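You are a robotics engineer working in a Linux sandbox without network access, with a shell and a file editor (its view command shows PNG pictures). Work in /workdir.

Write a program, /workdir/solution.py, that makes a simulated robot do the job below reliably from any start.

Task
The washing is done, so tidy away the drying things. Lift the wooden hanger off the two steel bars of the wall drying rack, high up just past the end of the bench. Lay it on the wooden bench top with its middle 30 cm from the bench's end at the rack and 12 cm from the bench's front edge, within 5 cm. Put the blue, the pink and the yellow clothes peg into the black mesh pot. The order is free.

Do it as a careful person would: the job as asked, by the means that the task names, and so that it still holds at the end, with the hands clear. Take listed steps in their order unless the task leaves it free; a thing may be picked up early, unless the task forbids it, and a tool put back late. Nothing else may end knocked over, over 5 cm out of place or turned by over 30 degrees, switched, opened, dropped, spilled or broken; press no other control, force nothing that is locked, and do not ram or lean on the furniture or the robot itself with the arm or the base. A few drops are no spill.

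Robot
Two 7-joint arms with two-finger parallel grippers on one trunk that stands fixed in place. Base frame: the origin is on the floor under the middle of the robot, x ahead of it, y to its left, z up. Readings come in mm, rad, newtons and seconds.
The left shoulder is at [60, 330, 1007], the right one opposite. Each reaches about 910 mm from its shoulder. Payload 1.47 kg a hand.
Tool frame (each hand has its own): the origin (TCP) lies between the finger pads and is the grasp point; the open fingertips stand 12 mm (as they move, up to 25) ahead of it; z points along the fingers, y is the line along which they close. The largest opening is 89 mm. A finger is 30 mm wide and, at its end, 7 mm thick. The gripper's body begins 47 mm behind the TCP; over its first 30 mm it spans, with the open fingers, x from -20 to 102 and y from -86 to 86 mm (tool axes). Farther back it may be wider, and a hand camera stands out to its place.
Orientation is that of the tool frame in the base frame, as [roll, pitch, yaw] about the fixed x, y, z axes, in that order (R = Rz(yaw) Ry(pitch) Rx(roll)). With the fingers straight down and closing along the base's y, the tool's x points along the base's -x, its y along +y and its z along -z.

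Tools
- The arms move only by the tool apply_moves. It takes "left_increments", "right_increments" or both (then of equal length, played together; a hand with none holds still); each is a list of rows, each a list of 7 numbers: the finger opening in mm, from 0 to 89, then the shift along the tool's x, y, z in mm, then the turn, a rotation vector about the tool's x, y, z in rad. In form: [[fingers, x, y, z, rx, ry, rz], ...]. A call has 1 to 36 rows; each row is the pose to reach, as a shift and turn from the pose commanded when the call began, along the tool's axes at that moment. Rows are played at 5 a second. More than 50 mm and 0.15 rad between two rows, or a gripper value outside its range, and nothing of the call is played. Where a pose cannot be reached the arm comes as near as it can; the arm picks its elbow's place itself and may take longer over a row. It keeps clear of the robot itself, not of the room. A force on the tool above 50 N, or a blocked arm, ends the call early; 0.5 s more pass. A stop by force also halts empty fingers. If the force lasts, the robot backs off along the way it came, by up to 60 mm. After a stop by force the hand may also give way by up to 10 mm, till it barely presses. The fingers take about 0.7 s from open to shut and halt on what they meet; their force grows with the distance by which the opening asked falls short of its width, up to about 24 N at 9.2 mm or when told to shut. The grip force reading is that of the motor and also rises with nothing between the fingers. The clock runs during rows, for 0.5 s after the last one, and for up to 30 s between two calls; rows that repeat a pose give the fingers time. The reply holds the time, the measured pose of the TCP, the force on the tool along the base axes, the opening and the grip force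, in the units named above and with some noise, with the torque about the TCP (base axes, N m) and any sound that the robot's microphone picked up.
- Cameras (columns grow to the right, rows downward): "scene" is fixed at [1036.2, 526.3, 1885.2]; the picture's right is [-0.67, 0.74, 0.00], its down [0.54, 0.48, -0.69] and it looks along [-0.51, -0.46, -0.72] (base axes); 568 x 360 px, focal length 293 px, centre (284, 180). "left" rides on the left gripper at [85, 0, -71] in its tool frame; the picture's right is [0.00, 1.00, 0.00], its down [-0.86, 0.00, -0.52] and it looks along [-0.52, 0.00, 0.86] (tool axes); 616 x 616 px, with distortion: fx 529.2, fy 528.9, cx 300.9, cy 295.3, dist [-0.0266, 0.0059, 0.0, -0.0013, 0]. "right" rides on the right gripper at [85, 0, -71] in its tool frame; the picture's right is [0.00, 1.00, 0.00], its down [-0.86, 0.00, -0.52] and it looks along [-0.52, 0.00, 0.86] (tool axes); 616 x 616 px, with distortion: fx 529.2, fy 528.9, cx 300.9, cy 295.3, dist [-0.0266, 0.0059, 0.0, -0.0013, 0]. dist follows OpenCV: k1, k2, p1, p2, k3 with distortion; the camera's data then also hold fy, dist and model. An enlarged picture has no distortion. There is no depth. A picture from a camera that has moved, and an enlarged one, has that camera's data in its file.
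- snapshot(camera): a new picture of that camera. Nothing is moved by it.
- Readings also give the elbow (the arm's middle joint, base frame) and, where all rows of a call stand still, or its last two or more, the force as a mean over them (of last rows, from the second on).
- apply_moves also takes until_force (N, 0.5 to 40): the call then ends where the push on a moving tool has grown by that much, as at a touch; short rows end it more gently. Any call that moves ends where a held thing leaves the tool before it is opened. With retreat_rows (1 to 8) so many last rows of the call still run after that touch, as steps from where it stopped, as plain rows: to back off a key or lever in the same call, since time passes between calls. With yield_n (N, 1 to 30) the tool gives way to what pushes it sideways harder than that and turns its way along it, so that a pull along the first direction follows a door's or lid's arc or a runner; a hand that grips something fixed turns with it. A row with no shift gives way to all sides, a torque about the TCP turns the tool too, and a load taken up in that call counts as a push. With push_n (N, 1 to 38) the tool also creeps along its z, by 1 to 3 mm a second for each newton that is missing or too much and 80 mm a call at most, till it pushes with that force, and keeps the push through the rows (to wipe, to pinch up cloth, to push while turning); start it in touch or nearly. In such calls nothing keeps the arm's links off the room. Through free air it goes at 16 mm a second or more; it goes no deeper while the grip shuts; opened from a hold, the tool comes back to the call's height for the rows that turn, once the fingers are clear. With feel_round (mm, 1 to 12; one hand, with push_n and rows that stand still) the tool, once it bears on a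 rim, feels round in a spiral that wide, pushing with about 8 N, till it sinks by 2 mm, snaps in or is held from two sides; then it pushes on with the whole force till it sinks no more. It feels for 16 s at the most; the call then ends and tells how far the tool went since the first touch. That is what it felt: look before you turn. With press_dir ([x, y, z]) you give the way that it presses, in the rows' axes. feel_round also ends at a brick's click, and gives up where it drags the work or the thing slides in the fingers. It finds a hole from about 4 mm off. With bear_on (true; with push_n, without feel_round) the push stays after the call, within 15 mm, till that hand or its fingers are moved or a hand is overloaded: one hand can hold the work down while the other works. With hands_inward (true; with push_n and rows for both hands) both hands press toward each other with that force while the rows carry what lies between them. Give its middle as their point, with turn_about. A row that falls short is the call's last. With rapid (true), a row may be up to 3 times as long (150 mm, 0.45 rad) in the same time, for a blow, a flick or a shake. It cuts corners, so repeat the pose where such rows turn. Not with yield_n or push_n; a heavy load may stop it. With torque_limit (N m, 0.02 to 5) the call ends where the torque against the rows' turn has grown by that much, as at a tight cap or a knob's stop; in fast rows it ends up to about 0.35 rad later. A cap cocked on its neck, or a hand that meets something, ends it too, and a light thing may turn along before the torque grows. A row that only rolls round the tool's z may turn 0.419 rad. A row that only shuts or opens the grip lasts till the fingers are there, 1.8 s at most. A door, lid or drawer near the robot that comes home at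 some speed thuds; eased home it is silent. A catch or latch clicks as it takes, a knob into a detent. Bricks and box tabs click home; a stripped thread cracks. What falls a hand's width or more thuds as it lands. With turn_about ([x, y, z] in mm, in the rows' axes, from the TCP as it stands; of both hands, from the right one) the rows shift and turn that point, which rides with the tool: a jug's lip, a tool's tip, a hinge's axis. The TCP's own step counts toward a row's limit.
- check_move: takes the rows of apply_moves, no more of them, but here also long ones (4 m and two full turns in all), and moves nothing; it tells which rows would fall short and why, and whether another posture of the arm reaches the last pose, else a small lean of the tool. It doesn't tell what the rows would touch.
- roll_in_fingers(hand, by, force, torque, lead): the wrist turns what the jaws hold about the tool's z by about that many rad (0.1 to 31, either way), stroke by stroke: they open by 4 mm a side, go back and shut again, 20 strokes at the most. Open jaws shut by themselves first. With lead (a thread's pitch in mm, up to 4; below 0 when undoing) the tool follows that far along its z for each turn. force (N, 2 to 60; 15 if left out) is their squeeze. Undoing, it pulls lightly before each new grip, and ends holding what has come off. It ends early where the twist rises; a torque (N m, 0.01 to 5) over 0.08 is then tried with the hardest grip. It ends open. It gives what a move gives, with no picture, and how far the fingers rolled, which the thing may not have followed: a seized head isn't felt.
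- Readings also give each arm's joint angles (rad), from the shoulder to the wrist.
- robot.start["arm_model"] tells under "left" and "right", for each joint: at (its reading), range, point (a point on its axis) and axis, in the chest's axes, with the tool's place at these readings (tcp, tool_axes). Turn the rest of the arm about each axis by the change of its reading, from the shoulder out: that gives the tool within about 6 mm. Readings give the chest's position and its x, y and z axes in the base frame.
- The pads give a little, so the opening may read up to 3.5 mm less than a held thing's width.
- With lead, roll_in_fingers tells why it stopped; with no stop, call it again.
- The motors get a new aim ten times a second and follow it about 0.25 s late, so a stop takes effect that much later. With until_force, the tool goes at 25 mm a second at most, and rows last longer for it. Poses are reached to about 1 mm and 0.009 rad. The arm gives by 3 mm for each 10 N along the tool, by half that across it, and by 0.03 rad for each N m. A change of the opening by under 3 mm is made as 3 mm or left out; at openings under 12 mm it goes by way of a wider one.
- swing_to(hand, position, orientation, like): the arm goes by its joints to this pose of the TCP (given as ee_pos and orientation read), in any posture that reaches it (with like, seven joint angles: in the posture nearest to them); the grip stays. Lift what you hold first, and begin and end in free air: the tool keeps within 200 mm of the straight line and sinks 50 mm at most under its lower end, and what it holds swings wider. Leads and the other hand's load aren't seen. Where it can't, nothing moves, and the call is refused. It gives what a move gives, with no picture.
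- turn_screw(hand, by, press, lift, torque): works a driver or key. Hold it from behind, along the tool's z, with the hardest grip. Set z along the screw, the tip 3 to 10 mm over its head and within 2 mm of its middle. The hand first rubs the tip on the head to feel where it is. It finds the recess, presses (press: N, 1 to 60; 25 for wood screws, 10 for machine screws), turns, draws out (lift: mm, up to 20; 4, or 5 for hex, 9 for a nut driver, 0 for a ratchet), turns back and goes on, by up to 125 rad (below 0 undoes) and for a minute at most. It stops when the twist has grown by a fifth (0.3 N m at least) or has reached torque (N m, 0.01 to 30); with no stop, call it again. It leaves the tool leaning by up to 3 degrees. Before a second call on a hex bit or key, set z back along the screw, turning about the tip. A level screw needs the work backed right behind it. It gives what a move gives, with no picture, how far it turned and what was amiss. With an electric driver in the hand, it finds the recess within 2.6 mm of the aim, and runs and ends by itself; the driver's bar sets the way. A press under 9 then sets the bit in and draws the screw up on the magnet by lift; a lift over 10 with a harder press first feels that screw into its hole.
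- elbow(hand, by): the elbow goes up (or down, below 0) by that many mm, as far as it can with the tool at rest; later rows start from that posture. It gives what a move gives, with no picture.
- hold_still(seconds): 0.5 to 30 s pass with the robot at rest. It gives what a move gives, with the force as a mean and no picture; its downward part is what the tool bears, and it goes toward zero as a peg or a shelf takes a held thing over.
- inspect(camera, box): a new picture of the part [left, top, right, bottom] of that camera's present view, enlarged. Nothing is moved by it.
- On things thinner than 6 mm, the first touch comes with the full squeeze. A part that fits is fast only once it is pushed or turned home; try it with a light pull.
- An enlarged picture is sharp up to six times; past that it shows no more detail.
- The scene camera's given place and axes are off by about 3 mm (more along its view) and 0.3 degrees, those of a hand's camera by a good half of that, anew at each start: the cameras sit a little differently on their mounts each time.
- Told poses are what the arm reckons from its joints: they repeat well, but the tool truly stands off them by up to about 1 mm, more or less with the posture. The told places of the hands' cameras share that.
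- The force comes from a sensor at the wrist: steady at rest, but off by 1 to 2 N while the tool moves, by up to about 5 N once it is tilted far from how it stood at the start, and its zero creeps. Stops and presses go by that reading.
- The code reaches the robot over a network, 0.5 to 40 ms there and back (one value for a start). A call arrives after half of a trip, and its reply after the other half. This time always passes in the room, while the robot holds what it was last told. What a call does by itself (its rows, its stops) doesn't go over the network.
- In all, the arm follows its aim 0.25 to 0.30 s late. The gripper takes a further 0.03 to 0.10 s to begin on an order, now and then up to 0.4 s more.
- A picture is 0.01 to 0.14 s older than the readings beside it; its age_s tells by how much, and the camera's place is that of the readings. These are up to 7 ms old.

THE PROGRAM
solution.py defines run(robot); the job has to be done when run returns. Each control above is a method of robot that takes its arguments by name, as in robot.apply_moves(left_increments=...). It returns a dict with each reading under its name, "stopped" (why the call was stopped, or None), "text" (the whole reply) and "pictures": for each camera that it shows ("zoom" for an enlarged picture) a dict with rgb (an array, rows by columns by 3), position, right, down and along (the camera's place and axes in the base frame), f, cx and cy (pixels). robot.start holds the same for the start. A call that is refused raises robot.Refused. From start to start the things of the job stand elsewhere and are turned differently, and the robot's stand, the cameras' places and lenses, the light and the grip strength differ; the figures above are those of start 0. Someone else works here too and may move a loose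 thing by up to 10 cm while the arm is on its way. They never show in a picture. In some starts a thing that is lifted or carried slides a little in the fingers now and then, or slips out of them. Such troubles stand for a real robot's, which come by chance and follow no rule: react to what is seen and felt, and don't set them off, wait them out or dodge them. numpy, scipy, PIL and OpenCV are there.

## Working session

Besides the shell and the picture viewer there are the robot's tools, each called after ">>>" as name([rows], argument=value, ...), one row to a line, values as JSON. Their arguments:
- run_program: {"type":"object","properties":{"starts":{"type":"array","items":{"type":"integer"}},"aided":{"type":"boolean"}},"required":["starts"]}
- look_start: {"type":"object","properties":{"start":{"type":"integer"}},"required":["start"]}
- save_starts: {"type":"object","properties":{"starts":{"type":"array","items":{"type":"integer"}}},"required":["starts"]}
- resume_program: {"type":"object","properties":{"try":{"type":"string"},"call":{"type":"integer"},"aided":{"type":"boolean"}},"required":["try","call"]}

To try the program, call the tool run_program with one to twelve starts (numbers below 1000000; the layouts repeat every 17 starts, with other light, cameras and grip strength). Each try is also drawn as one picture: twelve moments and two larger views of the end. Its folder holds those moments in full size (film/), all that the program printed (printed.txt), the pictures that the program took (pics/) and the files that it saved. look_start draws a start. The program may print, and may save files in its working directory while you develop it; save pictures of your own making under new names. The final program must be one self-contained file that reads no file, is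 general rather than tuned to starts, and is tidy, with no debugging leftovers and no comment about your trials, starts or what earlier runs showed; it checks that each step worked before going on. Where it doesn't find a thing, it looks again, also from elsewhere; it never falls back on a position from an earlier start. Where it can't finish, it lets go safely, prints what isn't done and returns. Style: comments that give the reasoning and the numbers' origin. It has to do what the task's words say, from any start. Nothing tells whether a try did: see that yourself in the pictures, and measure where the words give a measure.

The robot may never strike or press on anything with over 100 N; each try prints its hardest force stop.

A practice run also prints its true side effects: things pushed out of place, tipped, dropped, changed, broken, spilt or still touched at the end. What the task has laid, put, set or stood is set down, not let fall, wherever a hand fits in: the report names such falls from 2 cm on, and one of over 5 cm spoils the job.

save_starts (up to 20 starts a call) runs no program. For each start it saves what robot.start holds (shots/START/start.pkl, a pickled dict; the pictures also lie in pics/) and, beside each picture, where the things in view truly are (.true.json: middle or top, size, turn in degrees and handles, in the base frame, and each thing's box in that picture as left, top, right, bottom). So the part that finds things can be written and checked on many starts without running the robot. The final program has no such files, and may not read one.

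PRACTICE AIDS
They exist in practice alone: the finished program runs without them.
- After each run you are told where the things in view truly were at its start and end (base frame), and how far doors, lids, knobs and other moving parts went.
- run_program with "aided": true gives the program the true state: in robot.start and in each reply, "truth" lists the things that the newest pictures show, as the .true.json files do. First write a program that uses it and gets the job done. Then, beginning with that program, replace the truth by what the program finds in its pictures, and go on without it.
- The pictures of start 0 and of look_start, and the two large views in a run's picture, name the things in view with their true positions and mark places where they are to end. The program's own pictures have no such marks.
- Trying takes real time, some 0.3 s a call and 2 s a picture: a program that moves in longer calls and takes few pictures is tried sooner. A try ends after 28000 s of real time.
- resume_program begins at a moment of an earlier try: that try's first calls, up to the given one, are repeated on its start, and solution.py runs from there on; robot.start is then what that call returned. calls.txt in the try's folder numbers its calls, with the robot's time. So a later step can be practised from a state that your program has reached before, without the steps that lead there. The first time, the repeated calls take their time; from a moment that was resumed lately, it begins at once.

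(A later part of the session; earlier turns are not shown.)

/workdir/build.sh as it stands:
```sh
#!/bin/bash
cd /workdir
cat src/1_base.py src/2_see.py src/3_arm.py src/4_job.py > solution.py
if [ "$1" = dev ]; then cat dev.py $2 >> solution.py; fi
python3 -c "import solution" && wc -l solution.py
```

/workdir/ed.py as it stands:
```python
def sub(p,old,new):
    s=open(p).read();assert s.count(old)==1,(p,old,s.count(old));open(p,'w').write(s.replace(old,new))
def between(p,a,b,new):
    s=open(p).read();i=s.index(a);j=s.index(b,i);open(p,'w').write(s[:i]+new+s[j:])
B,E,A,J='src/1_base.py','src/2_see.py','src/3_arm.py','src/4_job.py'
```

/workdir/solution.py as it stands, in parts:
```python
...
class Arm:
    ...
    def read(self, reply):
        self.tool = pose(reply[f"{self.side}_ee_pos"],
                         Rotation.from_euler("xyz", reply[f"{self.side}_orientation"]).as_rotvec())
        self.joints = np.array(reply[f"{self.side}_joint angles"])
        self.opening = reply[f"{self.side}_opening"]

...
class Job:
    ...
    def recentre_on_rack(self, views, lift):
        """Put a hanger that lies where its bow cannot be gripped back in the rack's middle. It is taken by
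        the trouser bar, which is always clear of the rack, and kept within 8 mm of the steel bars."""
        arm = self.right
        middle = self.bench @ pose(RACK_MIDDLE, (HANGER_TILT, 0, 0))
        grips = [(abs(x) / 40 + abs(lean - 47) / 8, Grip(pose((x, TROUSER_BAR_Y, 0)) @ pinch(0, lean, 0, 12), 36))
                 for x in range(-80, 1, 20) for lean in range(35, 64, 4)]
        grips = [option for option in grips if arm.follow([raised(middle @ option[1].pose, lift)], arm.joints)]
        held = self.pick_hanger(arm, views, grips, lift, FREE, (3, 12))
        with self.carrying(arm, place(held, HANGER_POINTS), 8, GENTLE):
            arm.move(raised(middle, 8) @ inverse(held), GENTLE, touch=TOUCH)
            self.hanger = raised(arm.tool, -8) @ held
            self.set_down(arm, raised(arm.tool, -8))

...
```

>>> run_program(starts=[7007,6002,7003,7010,5002], aided=true)

```text
start 7007: the program ran to its end; ended at 238 s after 119 calls; force stops 0; side effects: none; picture: runs/033_start7007/film.png
truly, at the start (base frame, mm): clothes peg middle [613.0, 29.0, 855.0], turned 111.0 degrees; pen pot middle [781.0, 207.0, 899.0], turned -172.0 degrees; clothes peg middle [556.0, 200.0, 855.0], turned -45.0 degrees; clothes peg middle [511.0, -56.0, 855.0], turned -31.0 degrees; wooden hanger middle [397.0, -345.0, 1444.0], turned -45.0 degrees; folding bench right end top [576.0, 131.0, 850.0], turned -135.0 degrees; press heat dial middle [638.0, -239.0, 920.0], turned to 0.0 degrees (shut 0.0, open 210.0); press plug middle [822.0, -511.0, 1000.0], turned -135.0 degrees; press cord middle [795.0, -481.0, 883.0]
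truly, at the end (base frame, mm): clothes peg middle [780.0, 205.0, 859.0], turned 170.0 degrees; pen pot middle [782.0, 207.0, 899.0], turned -172.0 degrees; clothes peg middle [776.0, 213.0, 886.0], turned 26.0 degrees; clothes peg middle [779.0, 210.0, 870.0], turned 13.0 degrees; wooden hanger middle [574.0, 125.0, 856.0], turned 21.0 degrees; folding bench right end top [576.0, 131.0, 850.0], turned -135.0 degrees; press heat dial middle [638.0, -239.0, 920.0], turned to 0.0 degrees (shut 0.0, open 210.0); press plug middle [822.0, -511.0, 1000.0], turned -135.0 degrees
truly, parts that move: press heat dial turns from 0 (shut) to 210 (open) degrees: 0 at the start, 0 to 0 on the way, 0 at the end; press head turns from 0 (shut) to 62 (open) degrees: 61.9 at the start, 61.9 to 61.9 on the way, 61.9 at the end; brushes drawer slides from 0 (shut) to 336 (open) mm: 0 at the start, 0 to 0 on the way, 0 at the end
The hanger: it slipped out of the fingers.
Done: the pegs are in the pot, and the hanger lies 6 mm from its goal.

start 6002: the program ran to its end; ended at 346 s after 179 calls; force stops 0; side effects: spare hanger tipped; spare hanger on the floor; spare hanger was dropped, not set down; picture: runs/033_start6002/film.png
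truly, at the start (base frame, mm): clothes peg middle [580.0, 216.0, 855.0], turned -151.0 degrees; pen pot middle [729.0, 325.0, 899.0], turned 146.0 degrees; clothes peg middle [555.0, 128.0, 855.0], turned 33.0 degrees; clothes peg middle [559.0, 33.0, 855.0], turned -106.0 degrees; wooden hanger middle [432.0, -310.0, 1444.0], turned -45.0 degrees; folding bench right end top [612.0, 166.0, 850.0], turned -135.0 degrees; press heat dial middle [673.0, -204.0, 920.0], turned to 0.0 degrees (shut 0.0, open 210.0)
truly, at the end (base frame, mm): clothes peg middle [726.0, 324.0, 882.0], turned 176.0 degrees; pen pot middle [729.0, 325.0, 899.0], turned 146.0 degrees; clothes peg middle [732.0, 328.0, 870.0], turned -33.0 degrees; wooden hanger middle [-58.0, -502.0, 6.0], turned 0.0 degrees; folding bench right end top [612.0, 166.0, 850.0], turned -135.0 degrees; press heat dial middle [673.0, -204.0, 920.0], turned to 0.0 degrees (shut 0.0, open 210.0); press plug middle [857.0, -475.0, 1000.0], turned -135.0 degrees; press cord middle [830.0, -446.0, 883.0]
truly, parts that move: press heat dial turns from 0 (shut) to 210 (open) degrees: 0 at the start, 0 to 0 on the way, 0 at the end; softener drawer slides from 0 (shut) to 336 (open) mm: 0 at the start, 0 to 0 on the way, 0 at the end; press head turns from 0 (shut) to 62 (open) degrees: 61.9 at the start, 61.9 to 61.9 on the way, 61.9 at the end
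Fault: hanger let fall over the rack after 6 rows
The hanger: fault.
The hanger: it is not on the rack.
The hanger: it is not on the rack.
The hanger: it is not on the rack.
Not done: the hanger does not lie at its place.

start 7003: the program ran to its end; ended at 246 s after 123 calls; force stops 0; side effects: none; picture: runs/033_start7003/film.png
truly, at the start (base frame, mm): clothes peg middle [553.0, 156.0, 855.0], turned -56.0 degrees; pen pot middle [727.0, 314.0, 899.0], turned -164.0 degrees; clothes peg middle [576.0, -81.0, 855.0], turned 129.0 degrees; clothes peg middle [490.0, -50.0, 855.0], turned 143.0 degrees; wooden hanger middle [397.0, -416.0, 1444.0], turned -45.0 degrees; folding bench right end top [576.0, 60.0, 850.0], turned -135.0 degrees; press heat dial middle [638.0, -310.0, 920.0], turned to 0.0 degrees (shut 0.0, open 210.0); press head middle [902.0, -237.0, 1138.0], turned to 61.9 degrees (shut 0.0, open 62.0); linen press middle [877.0, -212.0, 915.0], turned -135.0 degrees
truly, at the end (base frame, mm): clothes peg middle [721.0, 306.0, 859.0], turned -17.0 degrees; pen pot middle [727.0, 314.0, 899.0], turned -164.0 degrees; clothes peg middle [733.0, 322.0, 867.0], turned 164.0 degrees; clothes peg middle [729.0, 306.0, 876.0], turned 173.0 degrees; wooden hanger middle [570.0, 55.0, 856.0], turned 45.0 degrees; folding bench right end top [576.0, 60.0, 850.0], turned -135.0 degrees; press heat dial middle [638.0, -310.0, 920.0], turned to 0.0 degrees (shut 0.0, open 210.0)
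truly, parts that move: press heat dial turns from 0 (shut) to 210 (open) degrees: 0 at the start, 0 to 0 on the way, 0 at the end; press head turns from 0 (shut) to 62 (open) degrees: 61.9 at the start, 61.9 to 61.9 on the way, 61.9 at the end; brushes drawer slides from 0 (shut) to 336 (open) mm: 0 at the start, 0 to 0 on the way, 0 at the end; softener drawer slides from 0 (shut) to 336 (open) mm: 0 at the start, 0 to 0 on the way, 0 at the end
Fault: hanger let fall over the rack after 4 rows
The hanger: fault.
Done: the pegs are in the pot, and the hanger lies 6 mm from its goal.

start 7010: the program ran to its end; ended at 247 s after 125 calls; force stops 0; side effects: none; picture: runs/033_start7010/film.png
truly, at the start (base frame, mm): clothes peg middle [675.0, 145.0, 855.0], turned 177.0 degrees; pen pot middle [739.0, 244.0, 899.0], turned -8.0 degrees; clothes peg middle [564.0, 183.0, 855.0], turned 67.0 degrees; clothes peg middle [423.0, 1.0, 855.0], turned -137.0 degrees; wooden hanger middle [361.0, -381.0, 1444.0], turned -45.0 degrees; folding bench right end top [541.0, 95.0, 850.0], turned -135.0 degrees; press heat dial middle [602.0, -274.0, 920.0], turned to 0.0 degrees (shut 0.0, open 210.0); press plug middle [786.0, -546.0, 1000.0], turned -135.0 degrees; press cord middle [759.0, -516.0, 883.0]
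truly, at the end (base frame, mm): clothes peg middle [741.0, 247.0, 870.0], turned -178.0 degrees; pen pot middle [739.0, 244.0, 899.0], turned -8.0 degrees; clothes peg middle [734.0, 244.0, 881.0], turned 7.0 degrees; clothes peg middle [745.0, 247.0, 859.0], turned 170.0 degrees; wooden hanger middle [536.0, 88.0, 856.0], turned 46.0 degrees; folding bench right end top [541.0, 95.0, 850.0], turned -135.0 degrees; press heat dial middle [602.0, -274.0, 920.0], turned to 0.0 degrees (shut 0.0, open 210.0); press plug middle [786.0, -546.0, 1000.0], turned -135.0 degrees
truly, parts that move: press heat dial turns from 0 (shut) to 210 (open) degrees: 0 at the start, 0 to 0 on the way, 0 at the end; press head turns from 0 (shut) to 62 (open) degrees: 61.9 at the start, 61.9 to 61.9 on the way, 61.9 at the end; brushes drawer slides from 0 (shut) to 336 (open) mm: 0 at the start, 0 to 0 on the way, 0 at the end
Fault: hanger let fall over the rack after 5 rows
The hanger: fault.
Done: the pegs are in the pot, and the hanger lies 7 mm from its goal.

start 5002: the program ran to its end; ended at 246 s after 122 calls; force stops 0; side effects: none; picture: runs/033_start5002/film.png
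truly, at the start (base frame, mm): clothes peg middle [663.0, 318.0, 855.0], turned 68.0 degrees; pen pot middle [735.0, 219.0, 899.0], turned 160.0 degrees; clothes peg middle [540.0, 169.0, 855.0], turned 81.0 degrees; clothes peg middle [596.0, 141.0, 855.0], turned 50.0 degrees; wooden hanger middle [397.0, -345.0, 1444.0], turned -45.0 degrees; folding bench right end top [576.0, 131.0, 850.0], turned -135.0 degrees; press heat dial middle [638.0, -239.0, 920.0], turned to 0.0 degrees (shut 0.0, open 210.0); press plug middle [822.0, -511.0, 1000.0], turned -135.0 degrees; press cord middle [795.0, -481.0, 883.0]
truly, at the end (base frame, mm): clothes peg middle [736.0, 222.0, 876.0], turned 1.0 degrees; pen pot middle [736.0, 219.0, 899.0], turned 160.0 degrees; clothes peg middle [745.0, 225.0, 859.0], turned 139.0 degrees; clothes peg middle [736.0, 207.0, 871.0], turned 178.0 degrees; wooden hanger middle [573.0, 123.0, 856.0], turned 24.0 degrees; folding bench right end top [576.0, 131.0, 850.0], turned -135.0 degrees; press heat dial middle [638.0, -239.0, 920.0], turned to 0.0 degrees (shut 0.0, open 210.0); press plug middle [822.0, -511.0, 1000.0], turned -135.0 degrees
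truly, parts that move: press heat dial turns from 0 (shut) to 210 (open) degrees: 0 at the start, 0 to 0 on the way, 0 at the end; press head turns from 0 (shut) to 62 (open) degrees: 61.9 at the start, 61.9 to 61.9 on the way, 61.9 at the end; brushes drawer slides from 0 (shut) to 336 (open) mm: 0 at the start, 0 to 0 on the way, 0 at the end
Fault: hanger let fall over the rack after 5 rows
The hanger: fault.
Done: the pegs are in the pot, and the hanger lies 7 mm from its goal.
```

```bash
cd /workdir; sed -n '/>> move_hanger/,$p' runs/033_start7007/log.txt | grep -v "fit_hanger\|find_pot" | cut -c1-190 | sed -n 12,56p; echo; grep -n "r n\|SWING r" runs/033_start6002/log.txt | tail -12 | cut -c1-170; grep NOTE runs/033*/log.txt runs/032*/log.txt
```

```text
   find_hanger (1.00, [ 396.9 -344.1 1445.8] rot[ -8.8   0.8 -44.9])   TRUE wooden hanger [397.0, -345.0, 1444.0] yaw-45.0 tilt10 err[-0.1  0.9  1.8] (0.1s)
      [76] t148.4 r n3 [ 330.3 -303.4 1485.5] op54.0 F[0.2, 0.1, 0.1] q[0.0, -0.426, 0.291, 1.058, -0.405, 1.854, 0.311] 
      [77] t150.4 r n3 [ 330.5 -303.8 1461.3] op54.0 F[0.1, 0.2, 0.0] q[0.037, -0.534, 0.239, 1.26, -0.375, 1.758, 0.33] 
      [78] t152.3 r n5 [ 330.5 -303.9 1461.4] op29.7 F[0.3, 0.1, 0.2] q[0.037, -0.534, 0.239, 1.26, -0.375, 1.758, 0.33] 
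      [79] t154.3 r n7 [ 330.2 -303.6 1500.6] op29.7 F[0.3, 0.1, -0.7] q[-0.028, -0.354, 0.335, 0.918, -0.429, 1.911, 0.284] 
   laying_pose [509.5  77.9 875.7] rot[180.  -49.1  48.5]  (1.1s)
      [80] t156.9 r n5 [ 325.  -273.9 1501. ] op0.0 F[0.3, 0.2, 0.2] q[0.007, -0.361, 0.36, 0.915, -0.389, 1.904, 0.267] stopped in row 5 (right hand): the held thing left the tool; the comm
      [81] t158.9 r n5 [ 325.1 -273.9 1500.9] op54.0 F[0.3, 0.3, 0.3] q[0.007, -0.361, 0.36, 0.916, -0.389, 1.904, 0.267] 
      [82] snap right
   find_hanger (1.00, [ 395.4 -307.5 1444.6] rot[-11.3   1.8 -40.3])   TRUE wooden hanger [395.0, -308.0, 1442.0] yaw-40.0 tilt12 err[0.4 0.5 2.6] (0.1s)
The hanger: it slipped out of the fingers.
>> move_hanger
   choose_grip hanger ([-13.1 -89.   14.6] rot[180. -55.   0.], 36)  (0.1s)
      [83] t162.4 r n8 [ 332.  -363.7 1517.3] op35.9 F[0.2, 0.4, 0.0] q[-0.209, -0.356, 0.443, 0.976, -0.691, 1.88, 0.412] 
      [84] snap right
   find_hanger (1.00, [ 394.5 -306.6 1444.2] rot[ -9.1  -0.2 -40.1])   TRUE wooden hanger [395.0, -308.0, 1442.0] yaw-40.0 tilt12 err[-0.5  1.4  2.2] (0.1s)
      [85] t164.3 r n3 [ 329.2 -363.6 1497.8] op35.9 F[0.3, 0.2, 0.2] q[-0.143, -0.503, 0.335, 1.223, -0.634, 1.744, 0.489] 
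      [86] t166.3 r n3 [ 328.8 -363.3 1473.5] op35.9 F[0.3, 0.1, 0.1] q[-0.11, -0.586, 0.3, 1.384, -0.614, 1.679, 0.529] 
      [87] t168.2 r n5 [ 328.8 -363.3 1473.5] op8.9 F[0.3, 0.2, 0.1] q[-0.11, -0.586, 0.3, 1.382, -0.614, 1.679, 0.529] 
      [88] t169.4 r n3 [ 328.9 -363.5 1481.2] op8.9 F[0.2, 0.1, -0.6] q[-0.12, -0.562, 0.309, 1.335, -0.62, 1.698, 0.515] 
      [89] t172.2 r n7 [ 335.2 -408.1 1483.5] op8.9 F[0.3, 0.2, -0.6] q[-0.15, -0.534, 0.244, 1.328, -0.646, 1.674, 0.492] 
>> set_down
      [90] t173.7 r n3 [ 334.5 -408.3 1471.9] op8.9 F[-0.4, -0.4, 0.7] q[-0.138, -0.578, 0.23, 1.41, -0.642, 1.641, 0.517] 
      [91] t175.4 r n5 [ 334.8 -407.9 1471.2] op40.0 F[0.2, 0.0, 0.2] q[-0.138, -0.578, 0.23, 1.412, -0.642, 1.639, 0.517] 
      [92] t176.6 r n3 [ 334.5 -408.  1506.3] op40.0 F[0.3, 0.0, 0.1] q[-0.183, -0.457, 0.281, 1.178, -0.661, 1.731, 0.456] 
   choose_grip hanger ([-75.5 -20.5  11.7] rot[180. -49.  27.], 54)  (0.2s)
      [93] t178.8 r n7 [ 338.1 -316.8 1501.4] op54.0 F[0.3, 0.0, 0.1] q[-0.045, -0.326, 0.311, 0.888, -0.417, 1.915, 0.241] 
      [94] snap right
   find_hanger (1.00, [ 406.4 -357.9 1445.7] rot[ -8.9   0.1 -45. ])   TRUE wooden hanger [406.0, -358.0, 1444.0] yaw-45.0 tilt9 err[0.4 0.1 1.7] (0.1s)
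      [95] t180.5 r n3 [ 340.4 -317.1 1484.8] op54.0 F[0.4, -0.1, 0.2] q[-0.016, -0.435, 0.25, 1.091, -0.382, 1.806, 0.278] 
      [96] t182.5 r n3 [ 339.7 -317.4 1460.4] op54.0 F[0.3, -0.2, 0.3] q[0.01, -0.536, 0.213, 1.283, -0.361, 1.719, 0.302] 
      [97] t184.5 r n5 [ 340.2 -317.9 1460.5] op29.7 F[0.3, -0.1, 0.1] q[0.01, -0.536, 0.211, 1.283, -0.361, 1.719, 0.302] 
      [98] t186.4 r n7 [ 340.5 -317.9 1500.3] op29.7 F[0.2, 0.1, -0.6] q[-0.045, -0.351, 0.295, 0.932, -0.405, 1.88, 0.258] 
      [99] snap right
   hanger_in_hand [41.2 15.1 65. ] rot[152.1 -42.3  37.6]   TRUE wooden hanger [406.0, -358.0, 1484.0] yaw-45.0 tilt9 err[0.7 0.6 1.7] (0.0s)
   laying_pose [510.   77.7 876. ] rot[-179.3  -49.2   47.6]  (1.1s)
      [100] t193.2 r n24 [ 238.8 -115.2 1501.1] op29.7 F[-0.1, -0.3, -0.2] q[0.262, -0.419, 0.412, 0.929, -0.065, 1.843, 0.087] 
      [101] t198.6 r n24 [ 255.6  -16.2 1368.2] op29.7 F[0.0, -0.2, -0.2] q[0.492, -0.688, 0.325, 1.747, 0.106, 1.265, 0.014] 
      [102] t204.0 r n24 [ 377.4   46.2 1181.2] op29.7 F[0.4, -0.2, -0.2] q[0.51, -0.506, 0.316, 2.246, 0.185, 0.585, -0.086] 
      [103] t209.4 r n24 [ 510.3   77.4 1010.3] op29.7 F[0.2, 0.0, -0.3] q[0.627, 0.068, 0.194, 2.21, 0.782, 0.01, -0.799] 
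      [104] snap right
      [105] snap right
   hanger_in_hand [41.2 14.7 64.1] rot[152.9 -42.1  37.6]   TRUE wooden hanger [572.0, 124.0, 997.0] yaw21.0 tilt0 err[-0.4 -0.3  2.4] (0.1s)
   laying_pose [510.9  78.  875.9] rot[179.7 -48.6  48.4]  (1.0s)
      [106] t211.8 r n3 [ 510.7   78.6 1011.7] op29.7 F[0.2, 0.4, -0.2] q[0.637, 0.068, 0.175, 2.208, 0.712, 0.028, -0.747] 

241:      [127] t256.2 r n10 [ 319.  -226.5 1540.5] op88.7 F[-0.2, 0.3, 0.4] q[-0.398, -0.347, 0.867, 0.808, -0.642, 1.881, 0.649] 
244:      [129] t258.0 r n5 [ 255.4 -290.5 1540.4] op88.7 F[-0.3, 0.2, 0.6] q[-0.105, -0.559, 0.443, 1.031, -0.555, 1.836, 0.543] 
249:      [131] t261.3 r n12 [ 139.7 -146.7 1539.3] op88.7 F[-0.1, -0.2, 0.9] q[0.447, -0.675, 0.379, 1.07, -0.176, 1.735, 0.351] 
250:      [132] t263.4 SWING r n1 [208.2, 8.9, 1044.9] q[0.255, -0.524, 0.716, 2.171, 0.342, 1.393, -0.326] like[0.23, -0.53, 0.73, 2.17, 0.35, 1.4, -0.33] None
251:      [133] t266.8 r n14 [ 428.5 -331.2 1046.2] op88.7 F[-0.5, -0.1, 0.6] q[-0.311, -0.391, 0.255, 2.185, 0.099, 1.335, -0.096] 
294:      [153] t304.3 r n14 [ 207.6    7.7 1045.5] op88.7 F[-0.6, -0.3, 0.7] q[0.279, -0.525, 0.698, 2.176, 0.332, 1.388, -0.312] 
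295:      [154] t306.8 SWING r n1 [172.1, -75.1, 1540.3] q[0.18, -0.44, 0.791, 0.827, -0.396, 1.817, 0.562] like[0.18, -0.45, 0.78, 0.84, -0.39, 1.81, 0.56] None
296:      [155] t309.4 r n10 [ 318.3 -225.3 1541.2] op88.7 F[-0.5, 0.6, 0.5] q[-0.368, -0.333, 0.883, 0.805, -0.682, 1.892, 0.67] 
299:      [157] t311.2 r n5 [ 256.2 -290.7 1540. ] op88.7 F[-0.2, 0.4, 0.7] q[-0.066, -0.553, 0.443, 1.038, -0.588, 1.841, 0.553] 
304:      [159] t314.5 r n12 [ 139.7 -147.  1539.9] op88.7 F[-0.3, -0.3, 0.8] q[0.456, -0.679, 0.374, 1.075, -0.176, 1.728, 0.339] 
305:      [160] t316.5 SWING r n1 [207.9, 9.1, 1044.5] q[0.257, -0.527, 0.717, 2.173, 0.34, 1.389, -0.323] like[0.23, -0.53, 0.73, 2.17, 0.35, 1.4, -0.33] None
306:      [161] t320.0 r n14 [ 429.2 -330.7 1044.3] op88.7 F[-0.8, -0.2, 0.6] q[-0.314, -0.384, 0.26, 2.183, 0.101, 1.337, -0.094] 
```

```bash
cd /workdir && sed -n '/Fault/,$p' runs/033_start7010/log.txt | grep -v "fit_hanger\|find_pot" | cut -c1-190 | sed -n 1,30p; ls runs/033_start7010/pics | tail -14
```

```text
Fault: hanger let fall over the rack after 5 rows
      [84] t164.1 r n5 [ 292.8 -289.9 1498.9] op50.4 F[-0.1, 0.0, 0.2] q[0.119, -0.422, 0.255, 0.935, -0.37, 1.957, 0.168] 
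      [85] t166.2 r n5 [ 292.8 -289.9 1498.9] op0.0 F[-0.4, 0.0, 0.0] q[0.119, -0.422, 0.255, 0.935, -0.37, 1.957, 0.168] 
      [86] t168.2 r n5 [ 292.8 -289.9 1498.9] op54.3 F[-0.2, -0.2, 0.1] q[0.119, -0.422, 0.255, 0.935, -0.37, 1.957, 0.168] 
      [87] snap right
   find_hanger (1.00, [ 371.9 -317.9 1438.4] rot[-18.1   3.5 -33.9])   TRUE wooden hanger [371.0, -319.0, 1440.0] yaw-33.0 tilt17 err[ 0.9  1.1 -1.6] (0.1s)
The hanger: fault.
>> move_hanger
   choose_grip hanger ([-13.1 -89.   14.6] rot[180. -55.   0.], 36)  (0.1s)
      [88] t170.6 r n7 [ 318.3 -378.1 1520.5] op36.4 F[0.0, -0.1, -0.3] q[-0.091, -0.387, 0.33, 0.997, -0.693, 1.874, 0.223] 
      [89] snap right
   find_hanger (1.00, [ 371.4 -317.7 1438.8] rot[-17.    2.4 -33.7])   TRUE wooden hanger [371.0, -319.0, 1440.0] yaw-33.0 tilt17 err[ 0.4  1.3 -1.2] (0.1s)
      [90] t172.3 r n3 [ 317.2 -378.7 1504.7] op36.4 F[-0.3, 0.0, -0.1] q[-0.056, -0.485, 0.276, 1.168, -0.663, 1.794, 0.279] 
      [91] t174.2 r n3 [ 317.  -378.2 1479.4] op36.4 F[-0.2, 0.0, 0.2] q[-0.024, -0.579, 0.239, 1.346, -0.644, 1.724, 0.326] 
      [92] t176.2 r n5 [ 317.1 -378.2 1479.4] op8.8 F[0.1, 0.0, 0.1] q[-0.024, -0.579, 0.239, 1.346, -0.644, 1.724, 0.325] 
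      [93] t177.3 r n3 [ 317.4 -378.2 1487.1] op8.8 F[-0.4, 0.0, -0.7] q[-0.035, -0.552, 0.25, 1.293, -0.649, 1.744, 0.311] 
      [94] t181.0 r n9 [ 294.7 -442.3 1482.4] op8.8 F[-0.2, 0.3, -0.6] q[-0.052, -0.63, 0.131, 1.4, -0.688, 1.684, 0.436] 
>> set_down
      [95] t182.4 r n3 [ 294.3 -442.2 1471.4] op8.8 F[0.4, 0.0, 1.6] q[-0.044, -0.67, 0.122, 1.468, -0.682, 1.656, 0.463] 
      [96] t184.3 r n5 [ 294.6 -442.2 1471.1] op40.0 F[0.0, 0.1, -0.2] q[-0.045, -0.667, 0.124, 1.468, -0.686, 1.658, 0.457] 
      [97] t185.5 r n3 [ 294.8 -442.  1505.8] op40.0 F[-0.1, -0.2, -0.2] q[-0.082, -0.55, 0.154, 1.25, -0.689, 1.735, 0.394] 
   choose_grip hanger ([-75.1 -20.3  12. ] rot[180. -47.  27.], 54)  (0.1s)
      [98] t187.5 r n7 [ 298.6 -351.9 1499.9] op54.0 F[0.1, -0.1, 0.1] q[0.04, -0.389, 0.192, 0.899, -0.436, 1.988, 0.183] 
      [99] snap right
   find_hanger (1.00, [ 365.1 -391.2 1442.6] rot[-10.7   0.9 -45.4])   TRUE wooden hanger [364.0, -392.0, 1444.0] yaw-45.0 tilt9 err[ 1.1  0.8 -1.4] (0.1s)
      [100] t189.2 r n3 [ 299.6 -350.  1484.4] op54.0 F[-0.4, -0.2, 0.4] q[0.061, -0.457, 0.166, 1.035, -0.417, 1.936, 0.208] 
      [101] t191.2 r n3 [ 300.  -350.5 1458.9] op54.0 F[0.0, -0.2, 0.0] q[0.089, -0.567, 0.134, 1.241, -0.4, 1.85, 0.232] 
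      [102] t192.9 r n5 [ 299.7 -350.3 1459.2] op29.6 F[-0.4, 0.3, 0.2] q[0.089, -0.56, 0.133, 1.229, -0.394, 1.859, 0.23] 
      [103] t194.9 r n7 [ 300.  -350.1 1498.9] op29.6 F[0.0, 0.0, -0.8] q[0.028, -0.361, 0.208, 0.86, -0.436, 2.016, 0.169] 
      [104] snap right
129_right.json
129_right.png
136_right.json
136_right.png
137_right.json
137_right.png
148_left.json
148_left.png
150_left.json
150_left.png
152_left.json
152_left.png
154_left.json
154_left.png
```

```bash
cd /workdir && python3 - <<'EOF'
exec(open('ed.py').read())
sub(J,'FREE, (3, 12))','FREE, (3, 14))')
EOF
./build.sh && awk 'length>120{print FILENAME": "FNR": "length}' solution.py; (python3 -m pyflakes solution.py || true) 2>&1 | head; python3 - <<'EOF'
import ast,re
s=open('/workdir/solution.py').read();t=ast.parse(s)
names=set()
for n in ast.walk(t):
    if isinstance(n,(ast.FunctionDef,ast.ClassDef)): names.add(n.name)
for n in t.body:
    if isinstance(n,ast.Assign):
        for x in ast.walk(n.targets[0]):
            if isinstance(x,ast.Name): names.add(x.id)
    if isinstance(n,(ast.Import,ast.ImportFrom)):
        for a in n.names: names.add(a.asname or a.name)
print('unused:',[n for n in names if len(re.findall(r'\b'+re.escape(n)+r'\b',s))<2])
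print(re.findall(r'.*(?:truth|open\(|pickle|trial|\bstart \d|TODO|DEV).*',s))
EOF
cat src/2_see.py
```

```text
1304 solution.py
python3.13: No module named pyflakes
unused: ['run']
[]
# ---------------------------------------------------------------- pictures

WHITE = (-0.14, 0.35)       # redness and blueness of white, grey and black, measured against the wood


def ramp(value, low, high):
    return np.clip((value - low) / (high - low), 0, 1).astype(np.float32)


class View:
    """One picture of a hand camera, with colours made independent of light and exposure."""

    def __init__(self, picture, tool, opening):
        self.camera = picture
        self.position = np.array(picture["position"], float)
        self.axes = np.column_stack([picture["right"], picture["down"], picture["along"]])
        self.log = np.log(cv2.GaussianBlur(picture["rgb"].astype(np.float32), (0, 0), 0.8) + 8)

        covered = np.zeros(self.log.shape[:2], np.uint8)
        for side in (-1, 1):
            outline = cv2.convexHull(self.project(place(tool, finger_corners(opening, side))).astype(np.int32))
            cv2.fillConvexPoly(covered, outline, 1)
        self.free = cv2.dilate(covered, np.ones((15, 15), np.uint8)) == 0

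        # Bench, floor and wall fill the brighter part of any picture and are all beige. Red / green,
        # blue / green and brightness are taken as logarithms, relative to that beige.
        red, green, blue = np.moveaxis(self.log, 2, 0)
        beige = self.free & (green >= np.percentile(green[self.free], 40))
        self.redness, self.blueness, self.light = (
            value - np.median(value[beige]) for value in (red - green, blue - green, green))

    def project(self, points):
        local = (points - self.position) @ self.axes
        depth = np.maximum(local[..., 2], 1.0)
        x, y = np.clip(local[..., 0] / depth, -1.5, 1.5), np.clip(local[..., 1] / depth, -1.5, 1.5)
        k1, k2, p1, p2, k3 = self.camera.get("dist", (0, 0, 0, 0, 0))
        square = x * x + y * y
        scale = 1 + square * (k1 + square * (k2 + square * k3))
        x, y = (x * scale + 2 * p1 * x * y + p2 * (square + 2 * x * x),
                y * scale + 2 * p2 * x * y + p1 * (square + 2 * y * y))
        focal = self.camera["f"]
        return np.stack([self.camera["cx"] + focal * x,
                         self.camera["cy"] + self.camera.get("fy", focal) * y], -1)

    def on_level(self, pixel, height):
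        """Where a pixel's ray meets this height. Distortion, a few pixels, is left out."""
        ray = self.axes @ [pixel[0] - self.camera["cx"], pixel[1] - self.camera["cy"], self.camera["f"]]
        return self.position + ray * (height - self.position[2]) / min(ray[2], -1e-6)

    def sample(self, image, points):
        """The image's values at an n x m array of points; NaN off the picture or on a finger."""
        image = image.astype(np.float32)
        image[~self.free] = np.nan
        return cv2.remap(image, self.project(points).astype(np.float32), None, cv2.INTER_LINEAR,
                         borderMode=cv2.BORDER_CONSTANT, borderValue=(np.nan,) * 3)

    def without_glare(self):
        """Redness and blueness as they would be without the lamp's reflection. It washes all that lies
        level out toward white, by a share that the wood nearby tells."""
        wood = (self.free & (self.light > -0.4) & (np.abs(self.blueness - 0.1) < 0.2)).astype(np.float32)
        nearby = cv2.blur(wood * self.blueness, (61, 61)) / (cv2.blur(wood, (61, 61)) + 0.02)
        share = np.clip(nearby / WHITE[1], 0, 0.65)
        return [(value - share * white) / (1 - share) for value, white in zip((self.redness, self.blueness), WHITE)]

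    def likeness(self, kind, glare=False, shade=False):
        """0 to 1 for each pixel. The ramps lie in the gaps between the things' measured (redness,
        blueness): wood from (0, 0) to (.25, -.15) in shade, blue (-.6, .8), pink (.1, .4), yellow (-.1, -.75)."""
        red, blue = self.without_glare() if glare else (self.redness, self.blueness)
        light = self.light + (1.2 if shade else 0)      # between the fingers a third of the light is left
        if kind == "blue":
            return ramp(blue - red, 0.52, 0.74) * ramp(-red, 0.06, 0.18) * ramp(light + blue, -0.9, -0.5)
        if kind == "pink":
            return ramp(blue + 0.9 * red, 0.17, 0.32) * ramp(red, -0.14, -0.04) * ramp(light + 1.5 * red, -0.75, -0.45)
        if kind == "yellow":
            return ramp(-blue - red, 0.17, 0.35) * ramp(light, -1.3, -0.9)
        if kind == "pot":                       # dark and grey, whereas shade on wood stays warm
            return ramp(blue - light, 0.5, 1.1)
        # The hanger is dark red-brown; the towel beside it is as red, but lighter.
        wood = ramp(red + 0.5 * blue, 0.1, 0.25) * ramp(-light, 0.5, 0.85)
        return cv2.morphologyEx(wood, cv2.MORPH_CLOSE, np.ones((5, 5), np.uint8))     # fills streaks of gloss


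class Pattern:
    """Points on a thing and points just beside it, to be matched against a likeness image."""

    def __init__(self, inside, outside, needed):
        """A match with less than the `needed` share of the points in view is marked down."""
        self.inside, self.points, self.needed = inside, np.vstack([inside, outside]), needed

    def scores(self, view, likeness, frame, shifts, yaw=0.0):
        """How well it matches at each of these shifts in the frame's plane; 1 is perfect."""
        points = place(frame @ pose(turn=(0, 0, yaw)), self.points)
        values = view.sample(likeness, (shifts @ frame[:3, :2].T)[:, None] + points)
        seen, values = ~np.isnan(values), np.nan_to_num(values)
        on, off = (values[:, part].sum(1) / np.maximum(seen[:, part].sum(1), 1)
                   for part in (slice(len(self.inside)), slice(len(self.inside), None)))
        return (on - off) * np.minimum(1, seen.mean(1) / self.needed) ** 2

    def search(self, view, likeness, frame, shifts, yaws):
        """The best (score, pose) among these shifts and yaws."""
        table = np.array([self.scores(view, likeness, frame, shifts, yaw) for yaw in yaws])
        row, column = np.unravel_index(table.argmax(), table.shape)
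        return table.max(), frame @ pose((*shifts[column], 0), (0, 0, yaws[row]))

    def polish(self, view, likeness, frame, reach, degrees):
        """The same search nearby, in steps a sixth of the reach."""
        steps = span(reach, reach / 6)
        yaws = np.radians(span(degrees, degrees / 6)) if degrees else [0.0]
        return self.search(view, likeness, frame, grid(steps, steps), yaws)


def both_sides(points, axis):
    mirror = np.ones(3)
    mirror[axis] = -1
    return np.vstack([points, points * mirror])


def peg_line(xs, ys, zs):
    return both_sides(np.column_stack(np.broadcast_arrays(xs, ys, zs)), 1)


# A peg is a V, 60 mm long, 8 mm wide at its jaws (x = -30) and 27 mm at its handles. Its origin is
# on the surface under its middle. After a fall it may lie on one arm, as a bar 10 mm wide.
PEG_X = np.linspace(-28, 28, 15)
PEG_EDGE = np.interp(PEG_X, (-30, 30), (4, 13.3))
PEG_FLAT = Pattern(
    np.vstack([peg_line(PEG_X, PEG_EDGE - 1.5, PEG_HEIGHT),
               peg_line([-9, -6, 6, 9, 12], [4, 4.5, 5.5, 6, 7], PEG_HEIGHT)]),
    np.vstack([peg_line(PEG_X, PEG_EDGE + 5, 6), peg_line([-34, -34, 34, 34, 20, 26], [1, 4, 10, 13, 1, 3], 7)]), 0.9)
PEG_ON_ARM = Pattern(
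    peg_line(PEG_X, 2.5, 2 * PEG_EDGE),
    np.vstack([peg_line(PEG_X, 11, PEG_EDGE), peg_line([-35, -38, 36, 39], 2, [4, 4, 14, 14])]), 0.9)


class Peg(namedtuple("Peg", "pose pattern")):
    def skin(self):
        """Points round its upper and its lower face."""
        upper = self.pattern.inside * (1.07, 1.1, 1)
        return place(self.pose, np.vstack([upper, upper * (1, 1, 0)]))


# The pot's mesh lets the bench shine through; its wire rim and its floor are solid black.
POT_RIM = circle(POT_RADIUS - 1.7, POT_HEIGHT - 1.5, 48)
POT_WHOLE = Pattern(np.vstack([POT_RIM, circle(20, 4, 8), circle(33, 4, 24)]),
                    np.vstack([circle(POT_RADIUS + 5, POT_HEIGHT, 48), circle(POT_RADIUS + 6, 0, 24)]), 0.75)
POT_MOUTH = Pattern(POT_RIM, np.vstack([circle(POT_RADIUS + 1.7, POT_HEIGHT - 1.5, 48),
                                        circle(POT_RADIUS - 5.5, POT_HEIGHT - 1.5, 24)]), 0.5)


def bow_edge(corners, outward, xs):
    """Points on an edge of the bow, with the directions that lead out of the wood."""
    ys, ahead, behind = (np.interp(xs + step, corners[:, 0], corners[:, 1]) for step in (0, 2, -2))
    normals = outward * np.column_stack([behind - ahead, np.full(len(xs), 4.0), np.zeros(len(xs))])
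    return (both_sides(np.column_stack([xs, ys, np.zeros(len(xs))]), 0),
            both_sides(normals / np.linalg.norm(normals, axis=1, keepdims=True), 0))


def bar_edge(outward):
    points = grid(span(150, 20), [TROUSER_BAR_Y + outward * TROUSER_BAR_RADIUS], [0])
    return points, np.tile([0.0, outward, 0.0], (len(points), 1))


HANGER_EDGE, HANGER_NORMAL = (np.vstack(part) for part in zip(
    bow_edge(BOW_OUTER, 1, np.arange(8, 168, 8.0)), bow_edge(BOW_INNER, -1, np.arange(4, 150, 8.0)),
    bar_edge(1), bar_edge(-1)))
ON_BOW = HANGER_EDGE[:, 1] > TROUSER_BAR_Y + 10
HANGER = Pattern((HANGER_EDGE - 9 * HANGER_NORMAL)[ON_BOW][::2], (HANGER_EDGE + 11 * HANGER_NORMAL)[ON_BOW][::2], 0.6)
HANGER_POINTS = np.vstack([HANGER_EDGE, circle(23, 0, 12) + (0, 70, 0),       # with hook and tips
                           both_sides(np.array([(176, -60, 0), (167, -78, 0), (TROUSER_BAR_END, -92, 0)]), 0)])


def bench_corner(views, guess, reach, yaws, step):
    """(score, frame) of the best right-angled corner near the guess, at the bench's height.

    The pictures are laid on that height and the darkest value of each spot is kept. The top is light
    in all of them. The floor is as light, but the robot's foot and the shadows on the floor pass behind
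    the edges as the camera moves, so that each stretch of edge has something dark behind it once."""
    length, count = int(250 / step), int(2 * reach / step)
    ticks = (np.arange(count + length + 2) - 1) * step - reach
    sheet = grid(ticks, ticks, [0]).reshape(len(ticks), len(ticks), 3)
    best = (-1.0, guess)
    for yaw in yaws:
        frame = guess @ pose(turn=(0, 0, yaw))
        dark = np.fmax.reduce([view.sample(view.blueness - view.light, place(frame, sheet)) for view in views])
        wood = (dark < 1.2).astype(np.float32)          # wood in shade reaches 1, the foot 1.7
        scores = cv2.blur(wood[1:-1, 1:-1], (length, length), anchor=(0, 0))[:count, :count] ** 4
        for jump, size in (((dark[:-2] - dark[2:])[:, 1:-1] * wood[2:, 1:-1], (length, 1)),
                           ((dark[:, :-2] - dark[:, 2:])[1:-1] * wood[1:-1, 2:], (1, length))):
            jump = np.fmax(jump - 0.1, 0)               # the grain jumps by less than that
            scores *= np.sqrt(np.abs(cv2.blur(jump / (jump + 0.2), size, anchor=(0, 0))[:count, :count]))
        i, j = np.unravel_index(scores.argmax(), scores.shape)
        if scores[i, j] > best[0]:
            best = (scores[i, j], frame @ pose((ticks[i + 1], ticks[j + 1], 0)))
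    return best


def find_bench(views, guess):
    """The bench frame, if its corner lies within 200 mm and 24 degrees of the guess; else None."""
    frame = bench_corner(views, guess, 200, np.radians(span(24, 1.0)), 3.0)[1]
    score, frame = bench_corner(views, frame, 12, np.radians(span(1.5, 0.25)), 2.0)
    return frame if score > 0.3 else None


def find_pot(view, frame, xs, ys):
    """(score, pose) of the pot, looked for at these shifts from a frame on the bench top."""
    likeness = view.likeness("pot")
    blurred = cv2.GaussianBlur(likeness, (0, 0), 1.5)
    found = POT_WHOLE.search(view, blurred, frame, grid(xs, ys), [0.0])[1]
    score, found = POT_WHOLE.polish(view, likeness, found, 4, 0)
    return score, POT_MOUTH.polish(view, likeness, found, 3, 0)[1]


def find_peg(view, colour, height, possible, known=None):
    """The peg of this colour on the bench, where possible(point, eye) allows; None unless it is in plain view.
    In strong glare only its rim keeps its colour, which will do where the peg is `known` to lie."""
    likeness = view.likeness(colour, glare=True)
    blurred = cv2.GaussianBlur(likeness, (0, 0), 1.2)
    patches = cv2.morphologyEx(((likeness > 0.5) & view.free).astype(np.uint8), cv2.MORPH_CLOSE,
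                               np.ones((9, 9), np.uint8))
    _, _, stats, centres = cv2.connectedComponentsWithStats(patches)
    whole = (stats[:, :2] > 0).all(1) & (stats[:, :2] + stats[:, 2:4] < patches.shape[::-1]).all(1)
    sizes = stats[:, 2:4].max(1) * (view.position[2] - height) / view.camera["f"]      # in mm, roughly
    spots = [view.on_level(centres[k], height + PEG_HEIGHT) for k in np.argsort(-stats[:, 4])
             if whole[k] and 15 < sizes[k] < 110]
    for spot in [spot for spot in spots if possible(spot, view.position)][:4]:
        matches = []
        # A bar also fits one arm of a V, so it has to fit clearly better than the V does.
        for pattern, handicap in ((PEG_FLAT, 0), (PEG_ON_ARM, 0.15)):
            found = pattern.search(view, likeness, pose((*spot[:2], height)), grid(span(16, 2), span(16, 2)),
                                   np.radians(np.arange(0, 360, 10)))[1]
            score, found = pattern.polish(view, blurred, found, 3, 6)
            matches.append((score - handicap, Peg(found, pattern)))
        score, peg = max(matches, key=FIRST)
        if score > 0.6:
            return peg
    if known is None:
        return None
    score, found = known.pattern.polish(view, blurred, known.pose, 3, 6)
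    return known._replace(pose=found) if score > 0.4 else None


def find_held_peg(view, colour, peg):
    """A peg between the fingers, where it can only slide along itself. Its middle is in deep shade, so
    it counts as having slid only if both of its ends fit clearly better elsewhere."""
    likeness = cv2.dilate(view.likeness(colour, shade=True), np.ones((1, 21), np.uint8))    # 2 mm to each side
    upper, shifts, scores = peg.pattern.inside, grid(span(20, 1), [0]), []
    for side in (-1, 1):
        end = upper[side * upper[:, 0] > 22]
        if side * place(inverse(peg.pose), view.position)[0] > 30:      # the camera sees this end's lower edge
            end = end * (1, 1, 0)
        scores.append(Pattern(end, end + (8 * side, 0, 0), 0.5).scores(view, likeness, peg.pose, shifts))
    scores = np.min(scores, axis=0)
    if scores.max() < max(0.3, scores[len(scores) // 2] + 0.3):
        return peg
    return peg._replace(pose=peg.pose @ pose((*shifts[scores.argmax()], 0)))


def colours_in_pot(view, pot):
    """The pegs that show in the pot, seen from straight above. A peg covers some 700 square mm; a
    seventh of that will do, as one may stand upright or lie under another."""
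    spots = grid(span(36, 1.5), span(36, 1.5), [20])
    spots = place(pot, spots[np.linalg.norm(spots[:, :2], axis=1) < 36])[None]
    return {colour for colour in COLOURS if np.nansum(view.sample(view.likeness(colour), spots)) * 1.5 ** 2 > 100}


def fit_hanger(views, guess, stiffness, reaches):
    """(share of the visible outline that fits, pose): the outline drawn onto the pictures' edges.

    Edges are looked for within each of the `reaches` in turn. `stiffness` holds the pose to the
    guess: six weights, per mm and per degree, in the hanger's axes."""
    likenesses = [view.likeness("hanger") for view in views]
    change, share = np.zeros(6), 0.0

    def moved(change):
        return guess @ pose(change[:3], np.radians(change[3:]))

    def against_outline(change, eyes, rays, index):
        """How far outside the outline each ray passes, with the flank rounded to a 3 mm radius."""
        back = inverse(moved(change))
        eyes, rays = place(back, eyes), rays @ back[:3, :3].T
        slopes = rays / rays[:, 2:]
        normals = HANGER_NORMAL[index]
        outside = ((eyes - slopes * eyes[:, 2:] - HANGER_EDGE[index]) * normals).sum(1)
        return outside - 3.0 * (np.hypot(1, (slopes * normals).sum(1)) - 1)

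    for reach in reaches:
        offsets = span(reach + 2, 0.5)
        lines = place(moved(change), HANGER_EDGE[:, None] + offsets[:, None] * HANGER_NORMAL[:, None])
        eyes, rays, index, visible = [], [], [], 0
        for view, likeness in zip(views, likenesses):
            values = view.sample(likeness, lines)
            seen = ~np.isnan(values).any(1)
            values = np.nan_to_num(values)
            fall = cv2.blur(values[:, :-4] - values[:, 4:], (3, 1))  # from wood to not wood within 2 mm
            at = (fall * (1 - 0.4 * np.abs(offsets[2:-2]) / reach)).argmax(1)
            good = np.flatnonzero(seen & (fall[np.arange(len(at)), at] > 0.4))
            eyes.append(np.tile(view.position, (len(good), 1)))
            rays.append(lines[good, at[good] + 2] - view.position)
            index.append(good)
            visible += seen.sum()
        found = np.vstack(eyes), np.vstack(rays), np.concatenate(index)
        if len(found[2]) < 20:                  # too short a stretch would fit in many poses
            return 0.0, guess
        change = least_squares(lambda c: np.r_[against_outline(c, *found), c * stiffness], change,
                               loss="soft_l1", f_scale=max(0.7, reach / 8)).x
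        share = (np.abs(against_outline(change, *found)) < 2).sum() / visible
    return share, moved(change)


def find_hanger(view, frame, xs, ys, stiffness, yaws=range(0, 360, 10)):
    """(share that fits, pose) of the hanger, looked for in and then near the frame's plane."""
    likeness = cv2.GaussianBlur(view.likeness("hanger"), (0, 0), 4)
    score, found = HANGER.search(view, likeness, frame, grid(xs, ys), np.radians(yaws))
    if score < 0.35:
        return 0.0, found
    return fit_hanger([view], HANGER.polish(view, likeness, found, 9, 6)[1], stiffness, (16, 12, 8, 4, 3))


def find_hanger_near(view, expected, stiffness):
    """The hanger's pose, if it shows within 11 cm and 40 degrees of the expected one; else None."""
    share, found = find_hanger(view, expected, span(112, 8), span(112, 8), stiffness, span(40, 8))
    return found if share > 0.6 else None
```

```bash
cd /workdir && ./build.sh && cp solution.py final_034.py && md5sum solution.py && grep -c "DEV ONLY" solution.py
```

```text
1304 solution.py
e751469b541c7240410fc366f5263c14  solution.py
0
```

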